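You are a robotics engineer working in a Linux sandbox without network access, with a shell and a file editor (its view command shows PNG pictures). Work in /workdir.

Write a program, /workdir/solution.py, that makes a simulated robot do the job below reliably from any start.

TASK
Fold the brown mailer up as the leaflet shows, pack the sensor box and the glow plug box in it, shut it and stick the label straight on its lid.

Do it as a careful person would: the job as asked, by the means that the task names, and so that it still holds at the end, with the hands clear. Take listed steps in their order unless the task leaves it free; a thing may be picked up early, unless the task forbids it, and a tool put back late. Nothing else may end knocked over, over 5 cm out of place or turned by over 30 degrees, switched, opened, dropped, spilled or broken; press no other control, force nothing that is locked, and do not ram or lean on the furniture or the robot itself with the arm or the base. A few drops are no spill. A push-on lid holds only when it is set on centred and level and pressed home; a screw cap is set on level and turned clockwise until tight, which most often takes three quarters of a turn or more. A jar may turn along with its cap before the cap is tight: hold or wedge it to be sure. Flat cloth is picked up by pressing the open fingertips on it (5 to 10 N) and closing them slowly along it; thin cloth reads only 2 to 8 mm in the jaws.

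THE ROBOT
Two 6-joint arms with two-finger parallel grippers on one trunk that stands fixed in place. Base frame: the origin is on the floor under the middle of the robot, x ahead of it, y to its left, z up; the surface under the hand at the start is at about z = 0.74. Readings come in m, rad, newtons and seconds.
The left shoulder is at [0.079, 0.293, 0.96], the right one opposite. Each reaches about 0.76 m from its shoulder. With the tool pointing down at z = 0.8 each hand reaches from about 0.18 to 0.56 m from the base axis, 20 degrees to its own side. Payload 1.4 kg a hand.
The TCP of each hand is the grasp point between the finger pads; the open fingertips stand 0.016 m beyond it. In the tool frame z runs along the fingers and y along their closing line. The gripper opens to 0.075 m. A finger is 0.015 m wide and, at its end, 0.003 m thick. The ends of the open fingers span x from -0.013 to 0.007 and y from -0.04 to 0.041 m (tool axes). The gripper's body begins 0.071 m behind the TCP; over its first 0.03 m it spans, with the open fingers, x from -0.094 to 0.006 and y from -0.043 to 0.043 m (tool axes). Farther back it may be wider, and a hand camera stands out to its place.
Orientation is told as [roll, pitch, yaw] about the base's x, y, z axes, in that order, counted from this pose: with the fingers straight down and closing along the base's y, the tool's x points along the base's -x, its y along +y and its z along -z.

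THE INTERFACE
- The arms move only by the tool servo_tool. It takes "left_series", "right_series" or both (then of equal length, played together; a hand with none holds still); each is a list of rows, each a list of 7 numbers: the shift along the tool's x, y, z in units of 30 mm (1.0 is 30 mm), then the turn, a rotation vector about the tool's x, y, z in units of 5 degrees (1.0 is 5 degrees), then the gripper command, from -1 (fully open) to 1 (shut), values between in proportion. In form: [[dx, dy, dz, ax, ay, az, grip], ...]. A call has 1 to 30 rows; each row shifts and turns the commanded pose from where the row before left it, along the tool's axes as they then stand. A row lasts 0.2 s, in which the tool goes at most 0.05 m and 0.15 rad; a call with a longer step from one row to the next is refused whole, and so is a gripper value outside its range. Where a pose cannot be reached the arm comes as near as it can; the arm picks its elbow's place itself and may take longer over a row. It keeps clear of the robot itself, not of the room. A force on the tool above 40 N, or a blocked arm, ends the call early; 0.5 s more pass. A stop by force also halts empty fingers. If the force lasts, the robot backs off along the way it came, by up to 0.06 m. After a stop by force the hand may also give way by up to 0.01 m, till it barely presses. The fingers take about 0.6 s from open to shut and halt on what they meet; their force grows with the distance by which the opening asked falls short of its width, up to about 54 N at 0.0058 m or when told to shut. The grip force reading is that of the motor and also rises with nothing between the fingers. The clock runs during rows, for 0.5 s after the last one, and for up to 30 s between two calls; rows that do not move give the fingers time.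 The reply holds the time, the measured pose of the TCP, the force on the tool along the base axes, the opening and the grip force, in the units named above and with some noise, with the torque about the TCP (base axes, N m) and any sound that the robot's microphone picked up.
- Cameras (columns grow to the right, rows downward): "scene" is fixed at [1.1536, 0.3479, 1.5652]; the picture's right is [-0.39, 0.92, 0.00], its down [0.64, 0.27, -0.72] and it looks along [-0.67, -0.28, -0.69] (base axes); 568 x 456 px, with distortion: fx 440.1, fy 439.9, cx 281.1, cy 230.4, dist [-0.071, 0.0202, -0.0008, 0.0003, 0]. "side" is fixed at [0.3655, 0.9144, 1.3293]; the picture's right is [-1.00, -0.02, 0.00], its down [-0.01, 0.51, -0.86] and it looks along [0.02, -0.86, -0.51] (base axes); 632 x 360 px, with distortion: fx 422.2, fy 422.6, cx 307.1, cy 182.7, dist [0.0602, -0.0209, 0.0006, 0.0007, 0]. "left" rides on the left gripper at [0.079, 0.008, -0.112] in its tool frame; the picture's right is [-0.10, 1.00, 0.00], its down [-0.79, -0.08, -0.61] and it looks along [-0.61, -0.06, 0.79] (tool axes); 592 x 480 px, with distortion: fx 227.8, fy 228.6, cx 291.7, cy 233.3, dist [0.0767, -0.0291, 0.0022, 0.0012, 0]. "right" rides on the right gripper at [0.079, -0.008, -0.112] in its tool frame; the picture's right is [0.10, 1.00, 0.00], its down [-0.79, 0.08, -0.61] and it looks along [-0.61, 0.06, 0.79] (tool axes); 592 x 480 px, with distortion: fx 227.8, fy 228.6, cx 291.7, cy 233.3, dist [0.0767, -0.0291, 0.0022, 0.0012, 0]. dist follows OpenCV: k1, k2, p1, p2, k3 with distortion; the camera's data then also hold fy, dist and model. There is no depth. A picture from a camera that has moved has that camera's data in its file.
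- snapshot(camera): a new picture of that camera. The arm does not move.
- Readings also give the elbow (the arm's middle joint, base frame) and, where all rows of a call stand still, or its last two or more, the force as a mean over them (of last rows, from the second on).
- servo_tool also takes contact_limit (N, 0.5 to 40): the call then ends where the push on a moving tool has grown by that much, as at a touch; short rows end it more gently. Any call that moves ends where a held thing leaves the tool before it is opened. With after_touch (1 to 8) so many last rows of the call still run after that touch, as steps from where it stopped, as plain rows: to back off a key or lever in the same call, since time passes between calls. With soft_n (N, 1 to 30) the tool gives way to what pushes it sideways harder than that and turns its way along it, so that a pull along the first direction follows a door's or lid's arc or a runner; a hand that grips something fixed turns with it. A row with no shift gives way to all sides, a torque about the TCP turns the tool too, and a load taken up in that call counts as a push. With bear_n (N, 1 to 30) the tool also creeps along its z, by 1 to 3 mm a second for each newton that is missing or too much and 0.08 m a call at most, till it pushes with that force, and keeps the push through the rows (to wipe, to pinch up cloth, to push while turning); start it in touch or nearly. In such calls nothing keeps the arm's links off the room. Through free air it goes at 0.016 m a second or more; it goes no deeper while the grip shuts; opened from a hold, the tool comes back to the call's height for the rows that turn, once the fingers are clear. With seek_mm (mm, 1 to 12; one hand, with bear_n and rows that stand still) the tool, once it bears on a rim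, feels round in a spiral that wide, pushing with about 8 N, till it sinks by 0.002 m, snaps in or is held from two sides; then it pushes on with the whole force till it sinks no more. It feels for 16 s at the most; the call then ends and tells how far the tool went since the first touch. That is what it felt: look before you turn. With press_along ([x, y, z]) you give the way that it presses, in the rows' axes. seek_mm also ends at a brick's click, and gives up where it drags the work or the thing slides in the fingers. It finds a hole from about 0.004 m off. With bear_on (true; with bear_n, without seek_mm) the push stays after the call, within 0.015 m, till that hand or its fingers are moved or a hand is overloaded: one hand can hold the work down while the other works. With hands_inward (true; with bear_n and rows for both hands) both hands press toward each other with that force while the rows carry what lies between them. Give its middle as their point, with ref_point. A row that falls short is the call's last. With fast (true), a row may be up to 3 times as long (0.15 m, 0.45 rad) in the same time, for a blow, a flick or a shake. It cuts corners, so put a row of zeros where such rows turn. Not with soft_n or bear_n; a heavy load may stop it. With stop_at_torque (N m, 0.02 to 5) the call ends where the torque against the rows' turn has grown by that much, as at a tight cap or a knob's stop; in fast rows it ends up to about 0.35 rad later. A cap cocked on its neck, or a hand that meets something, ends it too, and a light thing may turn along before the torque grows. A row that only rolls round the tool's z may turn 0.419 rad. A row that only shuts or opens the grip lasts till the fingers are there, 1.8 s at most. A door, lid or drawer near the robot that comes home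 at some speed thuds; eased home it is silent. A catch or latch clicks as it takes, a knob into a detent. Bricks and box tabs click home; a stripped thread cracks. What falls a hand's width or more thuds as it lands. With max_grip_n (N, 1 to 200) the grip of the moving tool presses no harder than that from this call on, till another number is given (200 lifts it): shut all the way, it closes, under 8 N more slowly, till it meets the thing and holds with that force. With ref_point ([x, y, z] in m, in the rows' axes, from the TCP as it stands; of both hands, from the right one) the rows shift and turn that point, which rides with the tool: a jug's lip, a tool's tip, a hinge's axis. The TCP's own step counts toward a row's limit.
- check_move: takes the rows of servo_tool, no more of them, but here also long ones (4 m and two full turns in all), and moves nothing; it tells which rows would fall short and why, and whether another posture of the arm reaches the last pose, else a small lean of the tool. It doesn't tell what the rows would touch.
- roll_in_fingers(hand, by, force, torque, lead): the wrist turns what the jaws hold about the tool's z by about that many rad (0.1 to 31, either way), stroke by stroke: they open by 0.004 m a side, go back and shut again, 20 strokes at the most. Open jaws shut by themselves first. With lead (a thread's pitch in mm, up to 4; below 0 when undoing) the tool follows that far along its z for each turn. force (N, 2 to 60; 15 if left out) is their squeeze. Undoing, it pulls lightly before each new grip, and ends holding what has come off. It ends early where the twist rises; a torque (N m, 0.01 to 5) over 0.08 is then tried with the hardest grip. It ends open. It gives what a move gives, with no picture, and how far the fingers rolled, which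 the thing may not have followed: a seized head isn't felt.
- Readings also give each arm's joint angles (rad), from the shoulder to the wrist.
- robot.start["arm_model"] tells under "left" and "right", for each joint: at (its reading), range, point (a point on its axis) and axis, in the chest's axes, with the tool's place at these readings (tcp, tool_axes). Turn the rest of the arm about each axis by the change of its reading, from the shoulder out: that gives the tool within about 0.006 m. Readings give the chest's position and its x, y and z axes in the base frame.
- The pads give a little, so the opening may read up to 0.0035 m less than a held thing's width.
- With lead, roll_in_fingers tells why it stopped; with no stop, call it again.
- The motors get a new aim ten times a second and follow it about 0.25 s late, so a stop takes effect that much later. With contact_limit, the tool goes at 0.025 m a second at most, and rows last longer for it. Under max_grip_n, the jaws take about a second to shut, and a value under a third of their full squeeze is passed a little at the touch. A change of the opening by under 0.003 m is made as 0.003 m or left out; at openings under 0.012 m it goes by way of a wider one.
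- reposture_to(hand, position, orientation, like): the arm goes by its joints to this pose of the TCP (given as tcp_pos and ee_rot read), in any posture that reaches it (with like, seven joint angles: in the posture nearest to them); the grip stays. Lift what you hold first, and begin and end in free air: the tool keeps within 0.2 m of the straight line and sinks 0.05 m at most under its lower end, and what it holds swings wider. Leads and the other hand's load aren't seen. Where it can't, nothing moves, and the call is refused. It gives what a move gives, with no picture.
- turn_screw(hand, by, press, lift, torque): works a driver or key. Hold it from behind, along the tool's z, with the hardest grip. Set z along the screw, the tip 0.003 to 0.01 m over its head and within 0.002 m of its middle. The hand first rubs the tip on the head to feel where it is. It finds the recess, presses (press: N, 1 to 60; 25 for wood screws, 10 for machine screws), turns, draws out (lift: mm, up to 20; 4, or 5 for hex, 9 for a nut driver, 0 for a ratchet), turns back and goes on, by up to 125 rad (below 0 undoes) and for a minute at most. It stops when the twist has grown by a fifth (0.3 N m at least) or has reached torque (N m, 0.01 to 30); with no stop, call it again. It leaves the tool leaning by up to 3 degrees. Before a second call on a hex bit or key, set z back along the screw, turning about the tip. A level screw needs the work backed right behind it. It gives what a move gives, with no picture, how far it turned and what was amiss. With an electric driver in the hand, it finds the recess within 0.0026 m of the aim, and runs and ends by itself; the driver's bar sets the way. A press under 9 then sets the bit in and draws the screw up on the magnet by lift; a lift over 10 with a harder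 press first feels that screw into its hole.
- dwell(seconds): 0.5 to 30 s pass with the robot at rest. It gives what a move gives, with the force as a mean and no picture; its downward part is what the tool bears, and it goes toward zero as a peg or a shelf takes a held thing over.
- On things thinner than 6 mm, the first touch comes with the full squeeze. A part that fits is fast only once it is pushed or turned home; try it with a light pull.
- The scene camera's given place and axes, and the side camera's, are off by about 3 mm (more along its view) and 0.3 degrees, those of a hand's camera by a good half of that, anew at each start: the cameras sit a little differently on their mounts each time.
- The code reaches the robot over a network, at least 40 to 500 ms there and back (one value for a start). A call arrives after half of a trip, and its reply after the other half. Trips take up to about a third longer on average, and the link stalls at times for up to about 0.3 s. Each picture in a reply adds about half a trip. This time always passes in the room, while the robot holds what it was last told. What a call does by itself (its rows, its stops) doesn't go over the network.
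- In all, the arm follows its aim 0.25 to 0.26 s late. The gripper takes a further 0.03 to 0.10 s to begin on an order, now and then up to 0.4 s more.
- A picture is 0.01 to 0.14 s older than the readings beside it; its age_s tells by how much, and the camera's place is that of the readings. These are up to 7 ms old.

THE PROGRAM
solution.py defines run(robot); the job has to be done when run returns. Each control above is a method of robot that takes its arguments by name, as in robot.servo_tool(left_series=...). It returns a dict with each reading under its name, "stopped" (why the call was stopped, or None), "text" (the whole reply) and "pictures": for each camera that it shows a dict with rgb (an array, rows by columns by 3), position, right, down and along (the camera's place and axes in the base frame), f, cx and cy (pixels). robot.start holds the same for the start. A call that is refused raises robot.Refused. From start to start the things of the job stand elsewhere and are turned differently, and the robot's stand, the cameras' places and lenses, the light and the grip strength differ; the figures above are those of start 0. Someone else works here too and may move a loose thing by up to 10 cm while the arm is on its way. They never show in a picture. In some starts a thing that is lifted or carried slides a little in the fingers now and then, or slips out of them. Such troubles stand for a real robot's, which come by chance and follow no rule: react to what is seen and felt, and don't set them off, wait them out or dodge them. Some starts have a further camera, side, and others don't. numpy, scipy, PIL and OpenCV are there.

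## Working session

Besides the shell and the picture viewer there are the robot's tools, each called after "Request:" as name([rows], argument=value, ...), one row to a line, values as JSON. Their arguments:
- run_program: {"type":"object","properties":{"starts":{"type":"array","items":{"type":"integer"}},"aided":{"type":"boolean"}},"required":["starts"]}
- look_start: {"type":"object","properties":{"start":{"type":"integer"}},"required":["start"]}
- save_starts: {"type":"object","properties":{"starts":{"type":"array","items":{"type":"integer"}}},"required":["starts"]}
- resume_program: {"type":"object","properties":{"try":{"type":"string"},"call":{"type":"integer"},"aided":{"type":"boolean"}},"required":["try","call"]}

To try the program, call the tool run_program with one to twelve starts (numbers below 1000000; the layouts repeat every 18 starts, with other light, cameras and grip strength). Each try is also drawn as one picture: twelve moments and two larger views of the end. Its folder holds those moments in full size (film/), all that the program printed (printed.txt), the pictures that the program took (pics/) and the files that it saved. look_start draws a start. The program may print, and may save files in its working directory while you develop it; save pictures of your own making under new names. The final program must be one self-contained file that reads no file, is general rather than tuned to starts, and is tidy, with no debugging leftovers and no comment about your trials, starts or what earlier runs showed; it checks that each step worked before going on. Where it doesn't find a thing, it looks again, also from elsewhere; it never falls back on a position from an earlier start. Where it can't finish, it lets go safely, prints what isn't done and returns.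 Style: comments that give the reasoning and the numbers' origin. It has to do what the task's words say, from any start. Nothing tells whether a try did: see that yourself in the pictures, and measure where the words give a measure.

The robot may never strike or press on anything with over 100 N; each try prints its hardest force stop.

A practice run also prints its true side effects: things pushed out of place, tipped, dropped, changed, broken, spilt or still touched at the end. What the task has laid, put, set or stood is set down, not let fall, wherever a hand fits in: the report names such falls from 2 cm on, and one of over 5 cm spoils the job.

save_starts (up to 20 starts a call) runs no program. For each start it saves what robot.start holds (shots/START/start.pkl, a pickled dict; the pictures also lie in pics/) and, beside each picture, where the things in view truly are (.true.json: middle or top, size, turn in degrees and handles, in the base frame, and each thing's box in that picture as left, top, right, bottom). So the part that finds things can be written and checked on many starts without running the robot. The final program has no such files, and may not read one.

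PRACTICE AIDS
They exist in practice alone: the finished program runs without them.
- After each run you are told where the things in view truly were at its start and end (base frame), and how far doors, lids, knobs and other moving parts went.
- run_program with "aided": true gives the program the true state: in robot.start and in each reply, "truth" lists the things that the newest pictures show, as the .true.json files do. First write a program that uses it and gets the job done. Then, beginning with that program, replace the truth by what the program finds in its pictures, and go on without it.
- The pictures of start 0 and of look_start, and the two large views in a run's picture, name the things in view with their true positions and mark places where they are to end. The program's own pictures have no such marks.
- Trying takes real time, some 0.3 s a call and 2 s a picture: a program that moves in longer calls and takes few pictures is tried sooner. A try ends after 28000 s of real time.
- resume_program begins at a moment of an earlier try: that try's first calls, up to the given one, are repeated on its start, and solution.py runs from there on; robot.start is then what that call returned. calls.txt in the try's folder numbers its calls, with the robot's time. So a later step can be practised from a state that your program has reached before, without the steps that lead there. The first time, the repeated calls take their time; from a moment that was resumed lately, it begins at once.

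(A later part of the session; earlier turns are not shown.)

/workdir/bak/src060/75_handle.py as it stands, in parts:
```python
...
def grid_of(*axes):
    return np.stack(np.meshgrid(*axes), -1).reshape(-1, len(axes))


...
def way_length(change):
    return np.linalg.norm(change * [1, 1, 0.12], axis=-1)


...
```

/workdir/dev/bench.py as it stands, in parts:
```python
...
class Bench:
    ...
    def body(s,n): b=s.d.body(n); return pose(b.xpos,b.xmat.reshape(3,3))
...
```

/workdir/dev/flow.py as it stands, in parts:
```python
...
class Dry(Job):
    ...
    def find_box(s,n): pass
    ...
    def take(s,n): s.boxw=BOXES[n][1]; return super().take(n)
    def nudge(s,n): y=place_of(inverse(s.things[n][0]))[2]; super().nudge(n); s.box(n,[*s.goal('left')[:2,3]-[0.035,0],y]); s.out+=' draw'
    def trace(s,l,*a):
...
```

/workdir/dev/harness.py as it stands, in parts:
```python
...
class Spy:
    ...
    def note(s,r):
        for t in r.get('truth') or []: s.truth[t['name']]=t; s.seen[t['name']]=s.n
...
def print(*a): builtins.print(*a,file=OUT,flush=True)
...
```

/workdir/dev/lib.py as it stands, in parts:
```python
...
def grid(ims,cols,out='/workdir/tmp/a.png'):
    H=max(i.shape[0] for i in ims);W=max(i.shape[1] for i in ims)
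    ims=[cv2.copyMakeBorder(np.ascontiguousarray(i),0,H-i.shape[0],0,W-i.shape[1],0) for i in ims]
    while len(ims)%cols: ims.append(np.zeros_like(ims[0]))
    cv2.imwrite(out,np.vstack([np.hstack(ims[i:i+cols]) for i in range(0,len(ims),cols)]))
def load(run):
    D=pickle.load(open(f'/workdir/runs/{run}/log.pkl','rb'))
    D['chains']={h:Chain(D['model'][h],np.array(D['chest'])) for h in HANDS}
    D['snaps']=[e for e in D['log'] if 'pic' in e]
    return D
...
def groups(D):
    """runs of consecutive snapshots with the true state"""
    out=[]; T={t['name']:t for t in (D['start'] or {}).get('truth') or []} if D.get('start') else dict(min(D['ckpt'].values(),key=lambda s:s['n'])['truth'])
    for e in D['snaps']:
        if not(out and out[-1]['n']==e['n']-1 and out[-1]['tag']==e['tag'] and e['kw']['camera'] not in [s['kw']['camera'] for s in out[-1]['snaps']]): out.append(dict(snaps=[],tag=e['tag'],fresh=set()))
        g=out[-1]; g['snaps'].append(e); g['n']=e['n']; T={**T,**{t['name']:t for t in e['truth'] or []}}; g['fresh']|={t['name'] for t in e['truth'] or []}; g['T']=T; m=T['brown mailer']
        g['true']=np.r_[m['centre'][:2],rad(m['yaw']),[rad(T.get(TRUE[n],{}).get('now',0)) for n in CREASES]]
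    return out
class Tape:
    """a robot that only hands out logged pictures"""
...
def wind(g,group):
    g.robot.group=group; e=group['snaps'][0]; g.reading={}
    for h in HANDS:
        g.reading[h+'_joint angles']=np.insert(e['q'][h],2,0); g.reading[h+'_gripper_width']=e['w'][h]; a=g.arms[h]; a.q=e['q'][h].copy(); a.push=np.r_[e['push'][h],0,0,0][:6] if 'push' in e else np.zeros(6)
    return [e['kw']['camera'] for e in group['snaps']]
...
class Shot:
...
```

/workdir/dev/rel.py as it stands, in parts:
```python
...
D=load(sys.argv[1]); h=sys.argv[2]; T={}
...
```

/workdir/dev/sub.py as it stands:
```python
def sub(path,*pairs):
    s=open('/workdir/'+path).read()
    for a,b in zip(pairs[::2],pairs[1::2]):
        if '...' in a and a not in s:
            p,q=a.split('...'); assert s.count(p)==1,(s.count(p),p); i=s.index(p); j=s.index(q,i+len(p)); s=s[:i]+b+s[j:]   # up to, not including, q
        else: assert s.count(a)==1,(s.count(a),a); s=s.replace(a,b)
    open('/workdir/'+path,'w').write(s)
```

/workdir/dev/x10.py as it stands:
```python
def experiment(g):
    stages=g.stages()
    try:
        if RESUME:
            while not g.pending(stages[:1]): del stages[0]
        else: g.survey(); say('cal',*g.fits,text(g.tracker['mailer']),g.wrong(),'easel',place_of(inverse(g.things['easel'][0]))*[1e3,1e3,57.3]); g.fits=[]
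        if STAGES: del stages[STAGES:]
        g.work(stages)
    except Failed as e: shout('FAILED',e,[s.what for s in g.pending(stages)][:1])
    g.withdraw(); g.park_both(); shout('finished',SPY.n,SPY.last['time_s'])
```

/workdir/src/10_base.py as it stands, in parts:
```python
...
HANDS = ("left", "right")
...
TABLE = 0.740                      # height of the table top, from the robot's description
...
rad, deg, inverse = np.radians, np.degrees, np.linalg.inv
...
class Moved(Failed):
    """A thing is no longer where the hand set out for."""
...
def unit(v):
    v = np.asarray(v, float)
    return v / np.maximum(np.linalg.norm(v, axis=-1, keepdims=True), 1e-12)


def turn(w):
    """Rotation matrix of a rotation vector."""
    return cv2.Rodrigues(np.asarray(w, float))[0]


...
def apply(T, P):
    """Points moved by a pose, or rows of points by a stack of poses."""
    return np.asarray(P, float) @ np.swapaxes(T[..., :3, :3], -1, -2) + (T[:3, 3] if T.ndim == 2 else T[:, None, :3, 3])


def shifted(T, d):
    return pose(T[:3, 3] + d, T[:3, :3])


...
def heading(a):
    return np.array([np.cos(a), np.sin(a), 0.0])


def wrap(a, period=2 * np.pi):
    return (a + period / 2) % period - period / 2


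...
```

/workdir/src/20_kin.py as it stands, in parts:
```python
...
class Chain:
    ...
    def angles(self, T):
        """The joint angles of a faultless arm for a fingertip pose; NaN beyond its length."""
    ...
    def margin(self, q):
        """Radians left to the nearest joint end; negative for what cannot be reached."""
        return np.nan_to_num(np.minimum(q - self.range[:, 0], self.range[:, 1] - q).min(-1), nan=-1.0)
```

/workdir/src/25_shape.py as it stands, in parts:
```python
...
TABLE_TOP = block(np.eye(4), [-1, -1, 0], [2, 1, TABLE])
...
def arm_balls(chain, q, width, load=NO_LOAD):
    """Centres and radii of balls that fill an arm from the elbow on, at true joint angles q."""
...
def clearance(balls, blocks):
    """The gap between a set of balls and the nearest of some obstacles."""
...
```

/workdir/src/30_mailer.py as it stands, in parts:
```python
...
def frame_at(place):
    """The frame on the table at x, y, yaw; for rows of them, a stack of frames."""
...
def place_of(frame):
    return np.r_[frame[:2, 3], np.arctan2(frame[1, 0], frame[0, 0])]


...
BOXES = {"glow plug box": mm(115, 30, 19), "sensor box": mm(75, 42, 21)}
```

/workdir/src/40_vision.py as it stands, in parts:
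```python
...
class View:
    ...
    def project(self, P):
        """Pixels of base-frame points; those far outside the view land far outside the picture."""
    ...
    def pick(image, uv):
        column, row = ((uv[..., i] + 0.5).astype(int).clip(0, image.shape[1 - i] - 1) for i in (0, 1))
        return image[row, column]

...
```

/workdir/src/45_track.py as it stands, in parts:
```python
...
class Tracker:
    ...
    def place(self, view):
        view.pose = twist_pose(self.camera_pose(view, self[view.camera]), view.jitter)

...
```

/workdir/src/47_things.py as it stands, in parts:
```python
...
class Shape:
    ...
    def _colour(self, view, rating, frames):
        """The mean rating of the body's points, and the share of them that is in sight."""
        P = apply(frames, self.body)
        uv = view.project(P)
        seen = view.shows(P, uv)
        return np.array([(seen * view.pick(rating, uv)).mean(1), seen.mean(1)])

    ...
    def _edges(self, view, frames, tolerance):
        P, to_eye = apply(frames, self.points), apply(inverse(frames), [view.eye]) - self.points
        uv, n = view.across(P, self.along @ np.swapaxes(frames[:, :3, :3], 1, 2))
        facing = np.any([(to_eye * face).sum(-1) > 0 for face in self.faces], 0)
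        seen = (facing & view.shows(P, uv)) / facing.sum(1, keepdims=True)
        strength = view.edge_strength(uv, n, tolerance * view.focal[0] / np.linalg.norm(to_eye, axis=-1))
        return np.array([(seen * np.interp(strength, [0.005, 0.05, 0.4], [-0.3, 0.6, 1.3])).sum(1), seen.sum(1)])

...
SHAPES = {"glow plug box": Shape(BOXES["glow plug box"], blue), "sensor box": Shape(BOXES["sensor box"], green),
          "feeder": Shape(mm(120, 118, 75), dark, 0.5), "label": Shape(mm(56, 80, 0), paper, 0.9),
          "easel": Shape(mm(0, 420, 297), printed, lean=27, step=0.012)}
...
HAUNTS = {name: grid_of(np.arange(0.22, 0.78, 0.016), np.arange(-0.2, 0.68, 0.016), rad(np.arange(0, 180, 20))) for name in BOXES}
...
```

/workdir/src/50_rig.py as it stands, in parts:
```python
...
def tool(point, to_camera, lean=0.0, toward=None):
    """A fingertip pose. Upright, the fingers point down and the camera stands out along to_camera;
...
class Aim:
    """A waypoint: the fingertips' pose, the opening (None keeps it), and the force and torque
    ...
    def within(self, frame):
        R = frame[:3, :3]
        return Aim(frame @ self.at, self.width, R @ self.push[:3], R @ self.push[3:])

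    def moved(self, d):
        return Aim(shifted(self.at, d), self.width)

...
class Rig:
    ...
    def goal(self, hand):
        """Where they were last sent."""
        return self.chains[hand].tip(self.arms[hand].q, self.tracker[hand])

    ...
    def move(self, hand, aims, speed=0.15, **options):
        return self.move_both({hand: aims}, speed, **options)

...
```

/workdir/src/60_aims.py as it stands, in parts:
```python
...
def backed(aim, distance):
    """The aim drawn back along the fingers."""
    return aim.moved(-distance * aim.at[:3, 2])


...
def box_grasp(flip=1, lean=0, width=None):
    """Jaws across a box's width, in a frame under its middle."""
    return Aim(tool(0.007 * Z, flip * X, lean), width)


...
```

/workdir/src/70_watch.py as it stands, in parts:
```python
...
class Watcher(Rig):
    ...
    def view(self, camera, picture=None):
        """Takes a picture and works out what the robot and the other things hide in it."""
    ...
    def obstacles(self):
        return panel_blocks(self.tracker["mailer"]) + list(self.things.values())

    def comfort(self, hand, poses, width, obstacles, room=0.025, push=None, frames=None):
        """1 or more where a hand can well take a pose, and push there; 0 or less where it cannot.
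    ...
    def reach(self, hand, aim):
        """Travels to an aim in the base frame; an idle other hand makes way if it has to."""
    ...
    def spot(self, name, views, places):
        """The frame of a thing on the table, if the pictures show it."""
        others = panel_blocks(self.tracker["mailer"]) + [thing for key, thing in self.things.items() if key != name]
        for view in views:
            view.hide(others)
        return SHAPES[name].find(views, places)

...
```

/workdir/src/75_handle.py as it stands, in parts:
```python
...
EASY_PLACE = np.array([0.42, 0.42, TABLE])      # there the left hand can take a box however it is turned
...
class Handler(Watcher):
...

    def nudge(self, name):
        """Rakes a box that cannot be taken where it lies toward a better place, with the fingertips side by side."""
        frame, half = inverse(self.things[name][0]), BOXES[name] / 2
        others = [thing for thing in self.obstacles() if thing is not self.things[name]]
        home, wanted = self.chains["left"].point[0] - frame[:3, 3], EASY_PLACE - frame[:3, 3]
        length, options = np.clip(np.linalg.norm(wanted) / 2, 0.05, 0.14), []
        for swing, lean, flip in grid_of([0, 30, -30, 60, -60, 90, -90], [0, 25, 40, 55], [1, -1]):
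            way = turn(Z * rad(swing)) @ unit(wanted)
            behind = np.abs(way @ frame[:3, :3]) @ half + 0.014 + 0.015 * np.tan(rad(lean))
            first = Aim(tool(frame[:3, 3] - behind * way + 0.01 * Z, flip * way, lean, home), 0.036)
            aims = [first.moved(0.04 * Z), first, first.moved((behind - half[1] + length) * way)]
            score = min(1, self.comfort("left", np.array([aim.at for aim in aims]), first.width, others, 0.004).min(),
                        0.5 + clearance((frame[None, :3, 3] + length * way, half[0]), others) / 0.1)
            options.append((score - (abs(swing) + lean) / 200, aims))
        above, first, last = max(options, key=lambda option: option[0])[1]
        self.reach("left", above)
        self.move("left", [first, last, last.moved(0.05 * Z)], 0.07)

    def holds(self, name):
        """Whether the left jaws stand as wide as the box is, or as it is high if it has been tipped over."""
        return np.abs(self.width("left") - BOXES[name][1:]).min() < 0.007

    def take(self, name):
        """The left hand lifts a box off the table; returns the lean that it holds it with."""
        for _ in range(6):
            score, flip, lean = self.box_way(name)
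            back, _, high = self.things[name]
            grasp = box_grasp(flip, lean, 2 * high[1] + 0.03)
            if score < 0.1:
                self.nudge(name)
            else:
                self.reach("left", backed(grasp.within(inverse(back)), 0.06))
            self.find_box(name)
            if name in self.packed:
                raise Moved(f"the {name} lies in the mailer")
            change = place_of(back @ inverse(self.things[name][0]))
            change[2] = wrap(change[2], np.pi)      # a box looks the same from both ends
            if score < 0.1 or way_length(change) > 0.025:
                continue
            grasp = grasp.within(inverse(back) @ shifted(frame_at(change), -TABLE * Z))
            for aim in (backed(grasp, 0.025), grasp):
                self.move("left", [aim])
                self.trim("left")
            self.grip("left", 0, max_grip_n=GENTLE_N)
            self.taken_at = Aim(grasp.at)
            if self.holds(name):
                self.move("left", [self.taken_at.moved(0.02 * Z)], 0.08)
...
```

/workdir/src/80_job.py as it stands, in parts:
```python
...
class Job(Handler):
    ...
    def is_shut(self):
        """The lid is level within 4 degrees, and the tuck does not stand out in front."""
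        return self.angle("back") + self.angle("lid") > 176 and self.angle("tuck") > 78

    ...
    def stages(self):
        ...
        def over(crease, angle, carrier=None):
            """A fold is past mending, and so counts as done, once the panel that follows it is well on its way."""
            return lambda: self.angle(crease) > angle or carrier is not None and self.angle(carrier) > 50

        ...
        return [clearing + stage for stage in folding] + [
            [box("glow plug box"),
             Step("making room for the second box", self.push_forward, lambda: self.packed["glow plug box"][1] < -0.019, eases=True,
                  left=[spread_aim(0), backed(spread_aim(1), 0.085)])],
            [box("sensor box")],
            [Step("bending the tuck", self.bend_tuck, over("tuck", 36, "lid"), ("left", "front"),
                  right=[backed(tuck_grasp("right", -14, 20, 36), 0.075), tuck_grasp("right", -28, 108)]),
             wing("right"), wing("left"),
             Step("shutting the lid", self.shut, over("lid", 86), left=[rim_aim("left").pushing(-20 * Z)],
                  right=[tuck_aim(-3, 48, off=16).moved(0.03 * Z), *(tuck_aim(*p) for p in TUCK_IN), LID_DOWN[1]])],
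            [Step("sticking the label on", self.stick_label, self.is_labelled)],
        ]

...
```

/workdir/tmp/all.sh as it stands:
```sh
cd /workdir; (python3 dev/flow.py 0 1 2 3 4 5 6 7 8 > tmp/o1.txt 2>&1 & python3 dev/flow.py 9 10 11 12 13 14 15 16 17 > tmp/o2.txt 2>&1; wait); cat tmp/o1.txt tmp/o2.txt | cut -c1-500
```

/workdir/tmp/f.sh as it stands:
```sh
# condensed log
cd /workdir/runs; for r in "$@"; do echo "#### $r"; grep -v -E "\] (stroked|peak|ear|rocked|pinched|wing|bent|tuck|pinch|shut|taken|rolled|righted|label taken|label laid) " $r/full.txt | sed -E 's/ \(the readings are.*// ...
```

View /workdir/tmp/a.png

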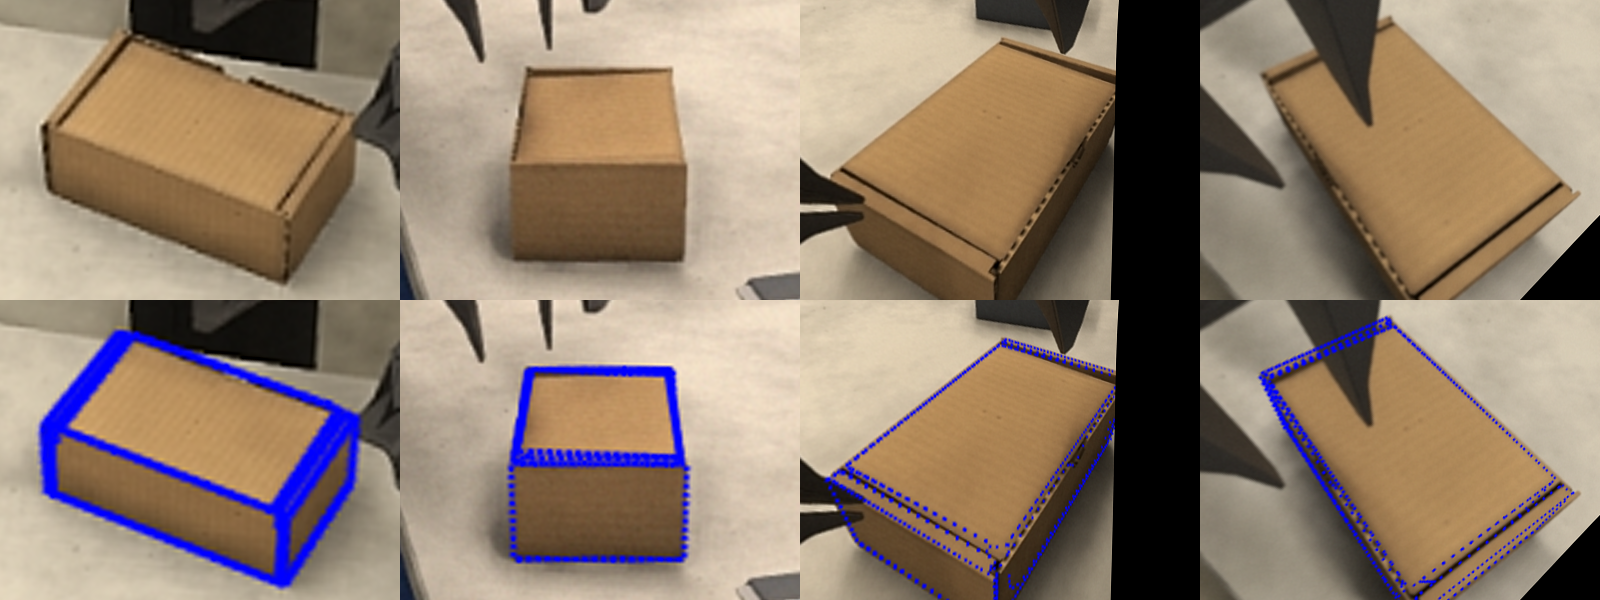

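```bash
cd /workdir && cat > tmp/c9.py <<'EOF'
import sys,time; sys.path.insert(0,'/workdir/dev')
from lib import *
r=Shot(6); g=Job(r); ch=g.chains['left']; print(ch.point[0])
for lean in (0,10,20,30,40,45,50,55,60):
    out=f'{lean}:'
    for cam in (-X,X,Y,-Y):
        R=np.arange(0.45,0.8,0.005); P=np.array([tool(ch.point[0]*[1,1,0]+[x,0,0.75],cam,lean,-X) for x in R]); q=ch.angles(P)
        ok=ch.margin(q)>0; e=np.nan_to_num(deg(q[:,2])); b=arm_balls(ch,np.nan_to_num(q[0]),0.02)
        out+=f'  max {R[ok].max(initial=0):.3f} e35 {R[ok&(e>35)].max(initial=0):.3f} low {(b[0][18:,2]-b[1][18:]).min()*1000-740:.0f}'
    print(out)
for st in range(18):
    r=Shot(st); print(st,*['%s r%.3f (%.2f,%.2f) %.0f'%(n[0],np.linalg.norm(r.T[n]['centre'][:2]-ch.point[0,:2]),*r.T[n]['centre'][:2],r.T[n]['yaw']) for n in BOXES])
EOF
python3 tmp/c9.py; cat > tmp/c7.py <<'EOF'
import sys,time; sys.path.insert(0,'/workdir/dev')
from lib import *
run=sys.argv[1]; D=load(run); g=Job(Tape(D)); tr=g.tracker; n=sys.argv[3]; N=int(sys.argv[2])
g.things=max((c for c in D['ckpt'].values() if c['n']<N),key=lambda c:c['n'])['extra']['things']
[g.view(c,p) for c,p in D['start']['pictures'].items()]
for G in groups(D):
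    if G['n']!=N: continue
    cams=wind(g,G); e=G['snaps'][-1]; nxt=next((x for x in D['log'] if x['n']>G['n']),e); tr.x=nxt['x'].copy()
    V=[g.view(c) for c in cams]; S=SHAPES[n]; S.note=[]; last=inverse(g.things[n][0]); F=g.spot(n,V,HAUNTS[n][np.linalg.norm(HAUNTS[n][:, :2] - last[:2, 3], axis=1) < 0.13]); print(S.note); ims=[]
    for v in V:
        im=v.rgb[:,:,::-1].copy()
        m=np.isfinite(v.pick(v.screen,np.stack(np.meshgrid(np.arange(v.width),np.arange(v.height)),-1)/4)); im[m]=im[m]*0.8+[0,0,50]
        if F is not None:
            for uv in v.project(apply(F@S.seat,S.points)): cv2.circle(im,tuple(uv.astype(int)),1,(0,255,0),-1)
        ims.append(im)
    grid([cv2.resize(i,None,fx=.7,fy=.7,interpolation=cv2.INTER_AREA) for i in ims],4)
EOF
python3 tmp/c7.py 062_start24 573 "glow plug box"
```

```text
[0.06 0.3  0.92]
0:  max 0.485 e35 0.480 low 66  max 0.000 e35 0.000 low 66  max 0.525 e35 0.520 low 66  max 0.525 e35 0.520 low 66
10:  max 0.530 e35 0.525 low 75  max 0.000 e35 0.000 low 50  max 0.570 e35 0.565 low 63  max 0.570 e35 0.565 low 63
20:  max 0.575 e35 0.570 low 72  max 0.000 e35 0.000 low 33  max 0.615 e35 0.610 low 57  max 0.615 e35 0.610 low 57
30:  max 0.620 e35 0.615 low 66  max 0.000 e35 0.000 low 14  max 0.655 e35 0.650 low 49  max 0.655 e35 0.650 low 49
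40:  max 0.660 e35 0.655 low 40  max 0.000 e35 0.000 low -5  max 0.695 e35 0.690 low 37  max 0.695 e35 0.685 low 37
45:  max 0.680 e35 0.675 low 26  max 0.000 e35 0.000 low -14  max 0.710 e35 0.705 low 30  max 0.710 e35 0.705 low 30
50:  max 0.700 e35 0.695 low 13  max 0.000 e35 0.000 low -23  max 0.725 e35 0.715 low 23  max 0.725 e35 0.715 low 23
55:  max 0.715 e35 0.710 low -1  max 0.000 e35 0.000 low -33  max 0.735 e35 0.730 low 15  max 0.735 e35 0.730 low 15
60:  max 0.730 e35 0.725 low -15  max 0.000 e35 0.000 low -41  max 0.745 e35 0.740 low 8  max 0.745 e35 0.740 low 8
0 g r0.312 (0.37,0.36) -57 s r0.525 (0.58,0.28) 66
1 g r0.481 (0.53,0.42) 44 s r0.357 (0.39,0.43) 142
2 g r0.474 (0.50,0.13) -135 s r0.327 (0.39,0.26) -134
3 g r0.375 (0.40,0.46) 75 s r0.513 (0.51,0.55) 140
4 g r0.384 (0.44,0.28) -174 s r0.309 (0.34,0.43) -40
5 g r0.395 (0.46,0.29) 173 s r0.410 (0.43,0.48) -87
6 g r0.405 (0.43,0.46) -153 s r0.646 (0.70,0.41) 102
7 g r0.244 (0.27,0.42) -67 s r0.415 (0.45,0.45) -117
8 g r0.315 (0.36,0.38) -37 s r0.350 (0.40,0.23) -88
9 g r0.373 (0.43,0.29) 165 s r0.322 (0.36,0.41) 86
10 g r0.344 (0.35,0.12) -44 s r0.230 (0.28,0.24) 53
11 g r0.393 (0.45,0.34) -86 s r0.380 (0.40,0.47) 146
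12 g r0.532 (0.58,0.42) -36 s r0.430 (0.49,0.31) -175
13 g r0.329 (0.39,0.29) -3 s r0.540 (0.60,0.34) 41
14 g r0.456 (0.52,0.30) -65 s r0.301 (0.36,0.34) -100
15 g r0.268 (0.31,0.39) -64 s r0.523 (0.58,0.22) -171
16 g r0.360 (0.42,0.29) -31 s r0.499 (0.56,0.31) 61
17 g r0.440 (0.49,0.20) 177 s r0.224 (0.28,0.33) -10
[array([0.67, 0.83, 0.86, 1.02, 0.24, 0.41, 1.68]), array([0.55, 1.33, 9.  , 0.63, 0.32, 0.51, 1.55]), array([0.55, 1.33, 9.  , 0.63, 0.32, 0.51, 1.55])]
```

View /workdir/tmp/a.png

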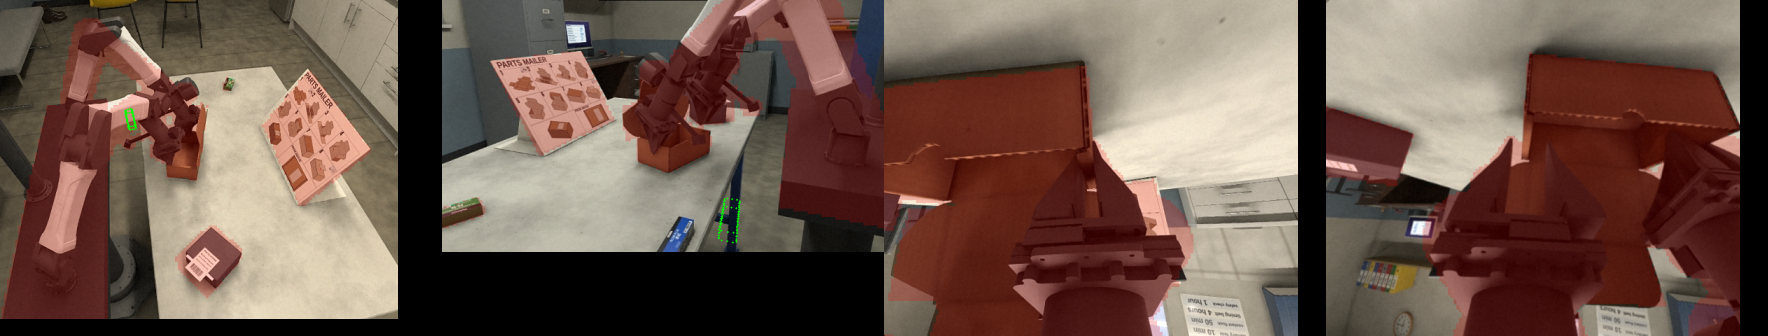

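```bash
cd /workdir && cat > tmp/e.py <<'EOF'
import sys; sys.path.insert(0,'/workdir/dev')
from sub import sub
sub('src/75_handle.py',
'''    def nudge(self, name):...    def holds(''',
'''    def nudge(self, name):
        """Pushes a box that cannot be taken where it lies toward a better place, square on one of its sides."""
        frame, half = inverse(self.things[name][0]), BOXES[name] / 2
        others = [thing for thing in self.obstacles() if thing is not self.things[name]]
        home, wanted = self.chains["left"].point[0] - frame[:3, 3], EASY_PLACE - frame[:3, 3]
        options = []
        for side, camera, lean in grid_of(*[rad([0, 90, 180, 270])] * 2, [0, 25, 40, 55]):
            way = frame[:3, :3] @ heading(side)
            length, spare = np.clip(way @ wanted / 2, 0.05, 0.12), 0.012 + 0.011 * np.tan(rad(lean))
            point = frame[:3, 3] - (np.abs(heading(side)) @ half + spare) * way + 0.01 * Z
            # Two fingertips side by side push straighter; one behind the other, they reach 3 cm farther.
            first = Aim(tool(point, turn(Z * camera) @ way, lean, home), 0.02 * abs(np.cos(camera)))
            aims = [first.moved(0.035 * Z), first, first.moved((spare + length) * way)]
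            score = min(self.comfort("left", np.array([aim.at for aim in aims]), first.width, others + [TABLE_TOP], 0.006).min(),
                        0.8 + 10 * first.width, 0.5 + clearance((frame[None, :3, 3] + length * way, half[0]), others) / 0.1)
            options.append((score * (1.2 + way @ unit(wanted)) - lean / 400, aims))
        above, first, last = max(options, key=lambda option: option[0])[1]
        self.reach("left", above)
        if self.box_change(name) is not None:
            self.move("left", [first, last, last.moved(0.05 * Z)], 0.07)
            self.find_box(name)

    def box_change(self, name):
        """A closer look at a box: the small motion that corrects its place, or None if it is elsewhere."""
        back = self.things[name][0]
        self.find_box(name)
        if name in self.packed:
            raise Moved(f"the {name} lies in the mailer")
        change = place_of(back @ inverse(self.things[name][0]))
        change[2] = wrap(change[2], np.pi)      # a box looks the same from both ends
        return inverse(back) @ shifted(frame_at(change), -TABLE * Z) @ back if way_length(change) < 0.02 else None

''',
'''            back, _, high = self.things[name]
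            grasp = box_grasp(flip, lean, 2...            for aim in (backed(grasp, 0.025), grasp):''',
'''            if score < 0.1:
                self.nudge(name)
                continue
            back, _, high = self.things[name]
            grasp = box_grasp(flip, lean, 2 * high[1] + 0.03).within(inverse(back))
            self.reach("left", backed(grasp, 0.06))
            change = self.box_change(name)
            if change is None:
                continue
            grasp = grasp.within(change)
''')
sub('src/47_things.py',
'''            # A single far picture is not enough...                best = max(best''',
'''            # To one far camera, a table's leg may look like a small box; and none with a free view may show the place empty.
            witnesses = {view.camera for view, share in zip(views, seen) if share > 0.45}
            if (len(witnesses) + len(witnesses & set(HANDS)) > (self.radius < 0.1) and body[0].max() > 0.1
                    and match.sum() > self.least * seen.sum() and np.all(match[seen > 0.8] > 0.08)):
''')
sub('src/80_job.py','self.shut, over("lid", 86)','self.shut, self.is_shut','> 176 and','> 175 and','level within 4 degrees','level within 5 degrees')
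sub('dev/flow.py',"s.out+=' draw'","s.out+=' draw%s'%(s.goal('left')[:2,3]*1000).round()")
EOF
python3 tmp/e.py; export OMP_NUM_THREADS=1; (python3 dev/flow.py 6 | cut -c1-300 & python3 tmp/c6.py 060_start2 500 | sed 's/array//g; s/  */ /g' | cut -c1-110; wait); grep -n -B1 -A1 stroked runs/062_start2[14]/full.txt | grep -v == | cut -c16-170
```

```text
549 slr g MISS/out 0,0,0 1.2s s MISS/out 0,0,0 1.4s
575 slr g MISS/out 0,0,0 1.2s s MISS/out 0,0,0 1.4s
578 ls g out/out -1,-2,-0 0.8s s out/out -2,-2,-0 0.9s
604 slr g in/in 1,-1,-0 0.4s s MISS/out 0,0,0 1.4s
617 slr g in/in 0,0,0 0.4s s MISS/out 0,0,0 1.4s
620 ls g MISS/in 0,0,0 0.8s s out/out -1,-3,-0 0.9s
642 slr g in/in 1,-0,-2 0.4s s in/in 0,0,2 0.5s
662 slr g MISS/in 0,0,0 1.2s s in/in -0,1,3 0.5s
830 slr onlid None true [484.62 88.44 2. ] [([-0.32, -0.1 , -0.33])] feeder False [6. 5. 5.73] [([1. , 1.31, 1
834 l onlid None true [484.62 88.44 2. ] [([0. , 0.84, 9. ])] feeder False [6. 5. 5.73] [([0.2 , 1.07, 9. ])]
836 r onlid None true [484.62 88.44 2. ] [([0.51, 0.33, 9. ])] feeder False [6. 5. 5.73] [([0., 0., 9.])]
845 slr onlid None true [ 349.6 -282.85 -47. ] [([-0.04, -0.36, -0.54])] feeder True [0.59 2.64 1.7 ] [([1. , 
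847 r onlid None true [ 349.6 -282.85 -47. ] [([0., 0., 9.])] feeder True [0.09 1.29 0.29] [([0.8 , 1.68, 9. ]
858 r onlid None true [20.61 16.25 -1. ] [([0.38, 0.19, 0.19])] feeder False [ 335.14 -292.48 -45.71] [([0., 0
862 l onlid [23.4 3.4 0.94] true [21.11 6.26 -1. ] [([0.84, 1.06, 1.06])] feeder False [ 334.47 -282.51 -45.71
872 r onlid [21.6 1.4 -0. ] true [21.36 1.27 -1. ] [([1. , 1.34, 1.34])] feeder False [ 334.13 -277.52 -45.71]
891 slr onlid [21.6 2. -0.94] true [21.36 1.27 -1. ] [([1. , 1.3 , 1.23])] feeder False [ 334.13 -277.52 -45.7
896 slr onlid [21. 2. -0.] true [21.36 1.27 -1. ] [([1. , 1.3 , 1.22])] feeder False [ 334.13 -277.52 -45.71] 
6 514 calls 914s cpu 45  draw[599. 394. |lffe 387 40 -30 r1.30 |lffe 387 40 -30 r1.30 |rbw 387 20 -30 r1.30 |rfw 400 80 -35 r1.30 |llife 487 60 -70 r1.30 |frfe 500 120 -110 r1.30 |rrw 450 140 -110 r1.26 |pgpb 450 120 -50 r1.30 |bt 387 180 -90 r1.21 |flw 350 -40 -85 r1.29 |slo 412 -20 -60 r1.30 (0, -
1/full.txt-12-[69 t=110] look 0.97 (419,127,-20)  
1/full.txt:13:[79 t=135] stroked  l off[1.9 -3.4 3.1] F[ 0.  5. -19.] w62.3/3.9 | 
1/full.txt-14-[85 t=138] look 0.97  
1/full.txt:16:[94 t=153] stroked  l off[0.2 -0.6 2.5] F[ 0.  5. -19.] w63.3/3.9 | front=3
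1/full.txt-17-[100 t=156] look 0.96 (423,133,-20) front=11 
1/full.txt:19:[110 t=178] stroked  l off[1.8 3.1 2.7] F[ 0. -5. -19.] w57.5/3.9 | front=15
1/full.txt-20-[116 t=180] look 0.98 (425,126,-19) front=11 tuck=15 

1/full.txt-39-[304 t=499] look 0.97 (475,82,-70)  
1/full.txt:40:[313 t=517] stroked  r off[5.2 1.6 2.9] F[-5.  0. -19.] w30.6/60.5 | tuck=18
1/full.txt-41-[319 t=520] look 0.97 (474,82,-71) RI=15 
1/full.txt:43:[330 t=540] stroked  l off[-7.7 -2.2 3.8] F[ 5. -0. -19.] w61.0/74.5 | 
1/full.txt-44-[336 t=543] look 0.94 LI=17 

4/full.txt-21-[98 t=155] look 0.97 (442,133,-6)  
4/full.txt:22:[108 t=180] stroked  l off[2.1 -4.2 0.7] F[ 0.  5. -19.] w60.6/4.0 | (439,130,-7) 
4/full.txt-23-[114 t=183] look 0.94 (441,136,-7)  
4/full.txt:25:[123 t=197] stroked  l off[1.4 1.4 0.3] F[ 0.  5. -19.] w63.6/4.0 | (439,132,-7) 
4/full.txt-26-[129 t=200] look 0.94 (443,143,-7) front=15 
4/full.txt:28:[138 t=220] stroked  l off[-1.2 6.6 2.1] F[-0. -5. -19.] w56.5/4.0 | 
4/full.txt-29-[144 t=222] look 0.98 tuck=14 

4/full.txt:41:[264 t=427] stroked  r off[3.5 2.2 5.3] F[-5. -0. -19.] w9.7/60.4 | RFE=-13
4/full.txt-42-[270 t=430] look 0.93 (354,65,-24) RI=16 

4/full.txt-45-[291 t=458] look 0.92 (487,57,-70)  
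4/full.txt:46:[300 t=478] stroked  l off[-8.1 -4.6 3.2] F[ 5. -0. -19.] w61.1/75.0 | (484,53,-71) 
4/full.txt-47-[306 t=481] look 0.92 (487,59,-71) LI=15 RI=12 
```

```bash
cd /workdir && python3 dev/build.py dev/x10.py && tail -2 solution.py | cut -c1-100; rm -rf bak/src063; cp -r src bak/src063
```

```text
resume []
STAGES=0
RESUME=''
```

Request:
run_program(starts=[42,32], aided=true)

```text
start 42: the program ran to its end; ended at 32 s after 27 calls; force stops 0; side effects: none; picture: runs/063_start42/film.png
truly, at the start (base frame, m): brown mailer middle [0.544, 0.076, 0.741], turned 35.0 degrees; sensor box middle [0.696, 0.415, 0.75], turned 102.0 degrees; brown mailer inside top [0.542, 0.08, 0.743], turned 35.0 degrees; glow plug box middle [0.434, 0.455, 0.749], turned -153.0 degrees; label middle [0.419, -0.304, 0.815], turned -55.0 degrees; brown mailer left inner wall middle [0.381, -0.039, 0.741], turned to 0.0 degrees (shut 90.0, open 0.0); brown mailer left wall top middle [0.411, -0.018, 0.741], turned to 0.0 degrees (shut 90.0, open 0.0); brown mailer tuck flap middle [0.396, 0.285, 0.741], turned to -0.0 degrees (shut 90.0, open 0.0); brown mailer left lid wing middle [0.357, 0.156, 0.741], turned to 0.0 degrees (shut 90.0, open 0.0); brown mailer left back ear middle [0.402, 0.081, 0.741], turned to 0.0 degrees (shut 90.0, open 0.0); brown mailer left outer wall middle [0.441, 0.003, 0.741], turned to -0.0 degrees (shut 90.0, open 0.0); brown mailer lid middle [0.444, 0.218, 0.741], turned to -0.0 degrees (shut 90.0, open 0.0); brown mailer left front ear middle [0.501, -0.06, 0.741], turned to -0.0 degrees (shut 90.0, open 0.0); brown mailer back wall middle [0.494, 0.148, 0.741], turned to -0.0 degrees (shut 90.0, open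 0.0); brown mailer right lid wing middle [0.531, 0.28, 0.741], turned to 0.0 degrees (shut 90.0, open 0.0); label feeder middle [0.455, -0.279, 0.777], turned -55.0 degrees
truly, at the end (base frame, m): brown mailer middle [0.544, 0.076, 0.741], turned 35.0 degrees; sensor box middle [0.696, 0.415, 0.75], turned 102.0 degrees; brown mailer inside top [0.542, 0.08, 0.743], turned 35.0 degrees; glow plug box middle [0.434, 0.455, 0.749], turned -153.0 degrees; label middle [0.419, -0.304, 0.815], turned -55.0 degrees; brown mailer tuck flap middle [0.396, 0.285, 0.741], turned to -0.0 degrees (shut 90.0, open 0.0); label feeder middle [0.455, -0.279, 0.777], turned -55.0 degrees; brown mailer lid middle [0.444, 0.218, 0.741], turned to -0.0 degrees (shut 90.0, open 0.0); brown mailer left lid wing middle [0.357, 0.156, 0.741], turned to 0.0 degrees (shut 90.0, open 0.0); brown mailer right lid wing middle [0.531, 0.28, 0.741], turned to 0.0 degrees (shut 90.0, open 0.0); brown mailer back wall middle [0.494, 0.148, 0.741], turned to -0.0 degrees (shut 90.0, open 0.0); brown mailer left back ear middle [0.402, 0.081, 0.741], turned to 0.0 degrees (shut 90.0, open 0.0); brown mailer left inner wall middle [0.381, -0.039, 0.741], turned to 0.0 degrees (shut 90.0, open 0.0); brown mailer right back ear middle [0.587, 0.213, 0.741], turned to 0.0 degrees (shut 90.0, open 0.0); brown mailer left wall top middle [0.411, -0.018, 0.741], turned to 0.0 degrees (shut 90.0, open 0.0); brown mailer left front ear middle [0.501, -0.06, 0.741], turned to -0.0 degrees (shut 90.0, open 0.0)
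truly, parts that move: brown mailer left inner wall turns from 90 (shut) to 0 (open) degrees: 0 at the start, 0 to 0 on the way, 0 at the end; brown mailer left wall top turns from 90 (shut) to 0 (open) degrees: 0 at the start, 0 to 0 on the way, 0 at the end; brown mailer tuck flap turns from 90 (shut) to 0 (open) degrees: -0 at the start, -0 to -0 on the way, -0 at the end; brown mailer left lid wing turns from 90 (shut) to 0 (open) degrees: 0 at the start, 0 to 0 on the way, 0 at the end; brown mailer left back ear turns from 90 (shut) to 0 (open) degrees: 0 at the start, 0 to 0 on the way, 0 at the end; brown mailer left outer wall turns from 90 (shut) to 0 (open) degrees: -0 at the start, -0 to -0 on the way, -0 at the end; brown mailer lid turns from 90 (shut) to 0 (open) degrees: -0 at the start, -0 to -0 on the way, -0 at the end; brown mailer left front ear turns from 90 (shut) to 0 (open) degrees: -0 at the start, -0 to -0 on the way, -0 at the end
FAILED the easel is nowhere to be seen ['moving the glow plug box out of the way']
finished 27 31.9

start 32: the program ran to its end; ended at 1351 s after 1011 calls; force stops 0; side effects: none; picture: runs/063_start32/film.png
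truly, at the start (base frame, m): brown mailer middle [0.279, 0.078, 0.741], turned -88.0 degrees; sensor box middle [0.359, 0.337, 0.75], turned -100.0 degrees; brown mailer inside top [0.283, 0.078, 0.743], turned -88.0 degrees; glow plug box middle [0.516, 0.302, 0.749], turned -65.0 degrees; label middle [0.427, -0.219, 0.815], turned -110.0 degrees; brown mailer right outer wall middle [0.283, -0.049, 0.741], turned to -0.0 degrees (shut 90.0, open 0.0); brown mailer left wall top middle [0.272, 0.241, 0.741], turned to 0.0 degrees (shut 90.0, open 0.0); brown mailer left outer wall middle [0.274, 0.205, 0.741], turned to -0.0 degrees (shut 90.0, open 0.0); brown mailer left inner wall middle [0.271, 0.278, 0.741], turned to 0.0 degrees (shut 90.0, open 0.0); brown mailer left back ear middle [0.36, 0.195, 0.741], turned to 0.0 degrees (shut 90.0, open 0.0); brown mailer right wall top middle [0.285, -0.086, 0.741], turned to 0.0 degrees (shut 90.0, open 0.0); brown mailer right front ear middle [0.197, -0.039, 0.741], turned to -0.0 degrees (shut 90.0, open 0.0); brown mailer right back ear middle [0.369, -0.033, 0.741], turned to 0.0 degrees (shut 90.0, open 0.0); brown mailer right inner wall middle [0.286, -0.122, 0.741], turned to 0.0 degrees (shut 90.0, open 0.0); brown mailer front wall middle [0.191, 0.074, 0.741], turned to -0.0 degrees (shut 90.0, open 0.0); brown mailer back wall middle [0.366, 0.081, 0.741], turned to -0.0 degrees (shut 90.0, open 0.0)
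truly, at the end (base frame, m): label middle [0.388, 0.038, 0.808], turned -105.0 degrees; brown mailer left wall top middle [0.408, 0.15, 0.809], turned to 83.6 degrees (shut 90.0, open 0.0); label feeder middle [0.468, -0.234, 0.777], turned -110.0 degrees; brown mailer left outer wall middle [0.408, 0.153, 0.775], turned to 89.6 degrees (shut 90.0, open 0.0); brown mailer left inner wall middle [0.407, 0.146, 0.776], turned to 95.7 degrees (shut 90.0, open 0.0); brown mailer left lid wing middle [0.406, 0.139, 0.782], turned to 95.1 degrees (shut 90.0, open 0.0); brown mailer front wall middle [0.332, 0.077, 0.775], turned to 89.3 degrees (shut 90.0, open 0.0); brown mailer tuck flap middle [0.334, 0.076, 0.774], turned to 88.1 degrees (shut 90.0, open 0.0); brown mailer lid middle [0.384, 0.063, 0.806], turned to 91.5 degrees (shut 90.0, open 0.0); brown mailer right wall top middle [0.361, -0.024, 0.809], turned to 85.3 degrees (shut 90.0, open 0.0); brown mailer right outer wall middle [0.36, -0.028, 0.775], turned to 89.6 degrees (shut 90.0, open 0.0); brown mailer right inner wall middle [0.362, -0.021, 0.776], turned to 94.1 degrees (shut 90.0, open 0.0); brown mailer right lid wing middle [0.365, -0.015, 0.782], turned to 94.3 degrees (shut 90.0, open 0.0); brown mailer back wall middle [0.436, 0.049, 0.775], turned to 91.1 degrees (shut 90.0, open 0.0)
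truly, parts that move: brown mailer right outer wall turns from 90 (shut) to 0 (open) degrees: -0 at the start, -0.1 to 90.4 on the way, 89.6 at the end; brown mailer left wall top turns from 90 (shut) to 0 (open) degrees: 0 at the start, -0.2 to 93.2 on the way, 83.6 at the end; brown mailer left outer wall turns from 90 (shut) to 0 (open) degrees: -0 at the start, -0 to 90.4 on the way, 89.6 at the end; brown mailer left inner wall turns from 90 (shut) to 0 (open) degrees: 0 at the start, 0 to 102.7 on the way, 95.7 at the end; brown mailer left back ear turns from 90 (shut) to 0 (open) degrees: 0 at the start, -20.8 to 148 on the way, 89.5 at the end; brown mailer right wall top turns from 90 (shut) to 0 (open) degrees: 0 at the start, -0.3 to 99 on the way, 85.3 at the end; brown mailer right front ear turns from 90 (shut) to 0 (open) degrees: -0 at the start, -22.7 to 145.6 on the way, 89.5 at the end; brown mailer right back ear turns from 90 (shut) to 0 (open) degrees: 0 at the start, -9.1 to 140.7 on the way, 89.5 at the end
label on lid [21.8  9.2 -0.2]
finished 1011 1351.2
```

```bash
cd /workdir; sh tmp/f.sh 063_start42 063_start32
```

```text
#### 063_start42
 [7] PEER right [652. 0. 740.] True [11] PEER right [652. 240. 740.] True [15] PEER right [ 652. -240. 740.] True [19] PEER right [771. 0. 740.] True [22] PEER right [771. 240. 740.] False [23] PEER right [ 771. -240. 740.] True FAILED easel is nowhere to be seen ['moving glow plug box out of way'] finished 27 31.9 == ckpt end call 27
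#### 063_start32
 [32] label (424,-223,-112) err (-3,-4,-2) [32] glow (515,298,116) err (-1,-4,1) [32] sens (357,333,80) err (-2,-4,0) [32] cal 0.92 0.98 0.89 0.98 0.92 0.90 0.91 0.98 0.97 0.97 0.93 0.88 (276,74,-88) easel [747. 217.3 0.1]
 == moving glow plug box out of way [36] glow (515,295,115) err (-1,-7,0) [55] look 0.97 (276,74,-88)  [55] glow (317,510,90) err (-3,-3,-0)
 == moving sensor box out of way [59] sens (358,333,79) err (-1,-4,-1) [63] sens (357,332,78) err (-2,-5,-2) [82] look 0.98  [82] sens (393,493,60) err (-1,-3,0)
 == lifting front flap's edge  to [387.5 80. ] -30 [93] look 0.99 (338,107,-58)   to [387.5 80. ] -30 [104] look 0.98 (387,77,-29)  [120] look 0.97 front=4 
 == lifting front flap's edge [135] look 0.96 front=14 
 == lifting tuck flap's edge [150] look 0.99 (390,76,-28) tuck=14 
 == raising back wall [204] look 0.90 (374,65,-27) back=80 LBE=-9 RBE=-9 
 == raising front wall  to [425. 120.] -45 room 1.17 [215] look 0.93 (424,125,-45) back=77  [249] look 0.91 (428,130,-40) front=32 
 == raising front wall [262] glance right 5 tuck=18 RFE=-3  [288] look 0.93 (429,132,-39) front=87 LFE=-10 RFE=-10 
 == lifting right inner flap's edge  to [450. 120.] -80 room 1.02 [309] look 0.93 (447,120,-80)  [325] look 0.96 (447,120,-81) RI=16 
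 == lifting left inner flap's edge [341] look 0.90 LI=15 RW=-3 
 == folding left front ear [371] look 0.90 LFE=86 
 == folding left back ear  to [437.5 100. ] -70 [396] look 0.92 (436,102,-70)  [434] look 0.87 LFE=83 LBE=86 
 == rolling left wall  [479] !! heard: click, click [487] look 0.92 (434,103,-69) front=90 tuck=13 LO=90 LT=91 LI=95 !LT=91(83) [491] look 0.91 LFE=90 LBE=90 LT=82 
 == folding right front ear  to [500. 160.] -110 [516] look 0.95 (498,160,-110) back=88 RW=-0  [547] look 0.91 (500,161,-110) RFE=87 
 == folding right back ear [570] look 0.92 (500,161,-110) RBE=84 
 == rolling right wall  to [412.5 200. ] -105 room 0.65 [595] look 0.96 (411,201,-104)   [636] !! heard: click, click [644] look 0.96 front=87 lid=0 RO=91 RT=80 RI=98  [648] look 0.95 RFE=90 RBE=90 
 == packing glow plug box  to [425. 140.] -40 [673] look 0.95 (422,140,-40) front=90  [677] glow (317,509,91) err (-3,-4,1) [700] look 0.95 LW=3  [700] glow in (-10,1,-1) err (-1,-5,-0)
 == making room for second box [713] look 0.93  [713] glow in (-11,-29,-0) err (-2,-5,-0)
 == packing sensor box [717] sens (393,491,59) err (-1,-5,-1) [741] look 0.94  [741] sens in (-10,23,-0) err (-1,-4,0)
 == bending tuck  to [350. 200.] -85 room 1.17 [761] look 0.95 (345,201,-85)  [787] look 0.88 (338,201,-84) tuck=50 RT=82 RI=97 
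 == folding right wing  to [387.5 140. ] -75 room 1.12 [812] look 0.97 (387,141,-74)  [846] look 0.95 (381,142,-74) tuck=45 RW=84 RT=82 RI=97 !RW=84(96)
 == folding left wing [883] look 0.94 (382,141,-74) back=91 tuck=46 LW=93 RW=88 RT=82 RI=97 !RW=88(96)
 == shutting lid  to [387.5 60. ] -105 [904] look 0.97 (385,60,-105)   [937] !! (right hand): held thing left tool; commanded pose is now measured one [950] look 0.99 (385,59,-105) lid=92 tuck=84 LW=77 RW=90 RT=82 RI=97 !LW=77(95) [954] look 0.98 tuck=90 LW=90 
 == sticking label on [959] label (426,-222,-110) err (-1,-3,0)  [981] !! right hand out of reach, approached as far as arm can: row 9 (row 9: arm would meet other arm; short by 0.005 m and 0.0 rad) [1005] look 0.94 (384,58,-105) front=87 LW=90 RW=90 RT=82 RI=97  label on lid [21.8 9.2 -0.2] [1009] look 0.94 lid=84 !lid=84(92) finished 1011 1351.2 == ckpt end call 1011
```

```bash
cd /workdir && cat > tmp/c10.py <<'EOF'
import sys,time; sys.path.insert(0,'/workdir/dev')
from lib import *
D=load(sys.argv[1]); g=Job(Tape(D)); tr=g.tracker; n='easel'
V=[g.view(c,p) for c,p in D['start']['pictures'].items()]; S=SHAPES[n]; ims=[]
for k,G in enumerate(groups(D)[:3]):
    cams=wind(g,G); nxt=next((x for x in D['log'] if x['n']>G['n'])); tr.x=nxt['x'].copy()
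    V=(V if k==0 else [])+[g.view(c) for c in cams]; [tr.place(v) for v in V]; S.note=[]; F=g.spot(n,V,HAUNTS[n]); print([v.camera for v in V],*S.note)
    F=frame_at(S.note[0][-3:])
    print(np.array([np.r_[S._colour(v,S.rating(v),F[None]@S.seat)[:,0],S._edges(v,F[None]@S.seat,0.005)[:,0]] for v in V]).T)
    for v in ([V[0],V[-1]] if k==0 else V[-1:]):
        im=v.rgb[:,:,::-1].copy()
        for uv in v.project(apply(F@S.seat,S.points)): cv2.circle(im,tuple(uv.astype(int)),2,(0,0,255),-1)
        ims.append((im,cv2.applyColorMap(((S.rating(v)+1)*127).astype('u1'),cv2.COLORMAP_VIRIDIS)))
grid([cv2.resize(i[k],None,fx=.6,fy=.6,interpolation=cv2.INTER_AREA) for k in (0,1) for i in ims],4); print(g.tints)
EOF
python3 tmp/c10.py 063_start42
```

```text
['scene', 'right', 'left', 'side', 'scene', 'side', 'left', 'right'] [ 0.28  0.47  0.18  4.68  0.82  0.08 -0.  ] [ 0.55  0.2  -0.13  4.95  0.79  0.19 -0.56] [ 0.24  0.46  0.16  4.72  0.82  0.08 -0.  ]
[[-0.69 -0.04  0.19  0.17 -0.69  0.16  0.24  0.28]
 [ 1.    0.04  0.2   1.    1.    1.    0.24  0.52]
 [ 0.53  0.04 -0.03  0.6   0.52  0.6  -0.02  0.18]
 [ 1.    0.05  0.09  0.95  1.    0.95  0.15  0.51]]
['scene', 'side', 'right'] [ 0.21  0.52  0.2   2.51  0.81  0.08 -0.01] [0.35 0.49 0.06 2.53 0.81 0.09 0.  ] [0.24 0.59 0.32 2.51 0.81 0.08 0.01]
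[[-0.71  0.12  0.21]
 [ 1.    1.    0.76]
 [ 0.56  0.59  0.35]
 [ 1.    0.95  0.56]]
['scene', 'side', 'right'] [0.32 0.25 0.04 2.18 0.81 0.03 0.05] [ 0.53  0.22 -0.02  2.39  0.77  0.18 -0.53] [ 0.25  0.45  0.19  2.36  0.82  0.08 -0.02]
[[-0.59  0.08  0.32]
 [ 1.    0.96  0.32]
 [ 0.34  0.24  0.05]
 [ 1.    0.84  0.35]]
{'scene': (np.float32(5.332615), np.float32(0.07631731)), 'right': (np.float32(5.2993793), np.float32(0.09440184)), 'left': (np.float32(5.24499), np.float32(0.08366823)), 'side': (np.float32(5.2579503), np.float32(0.06558895))}
```

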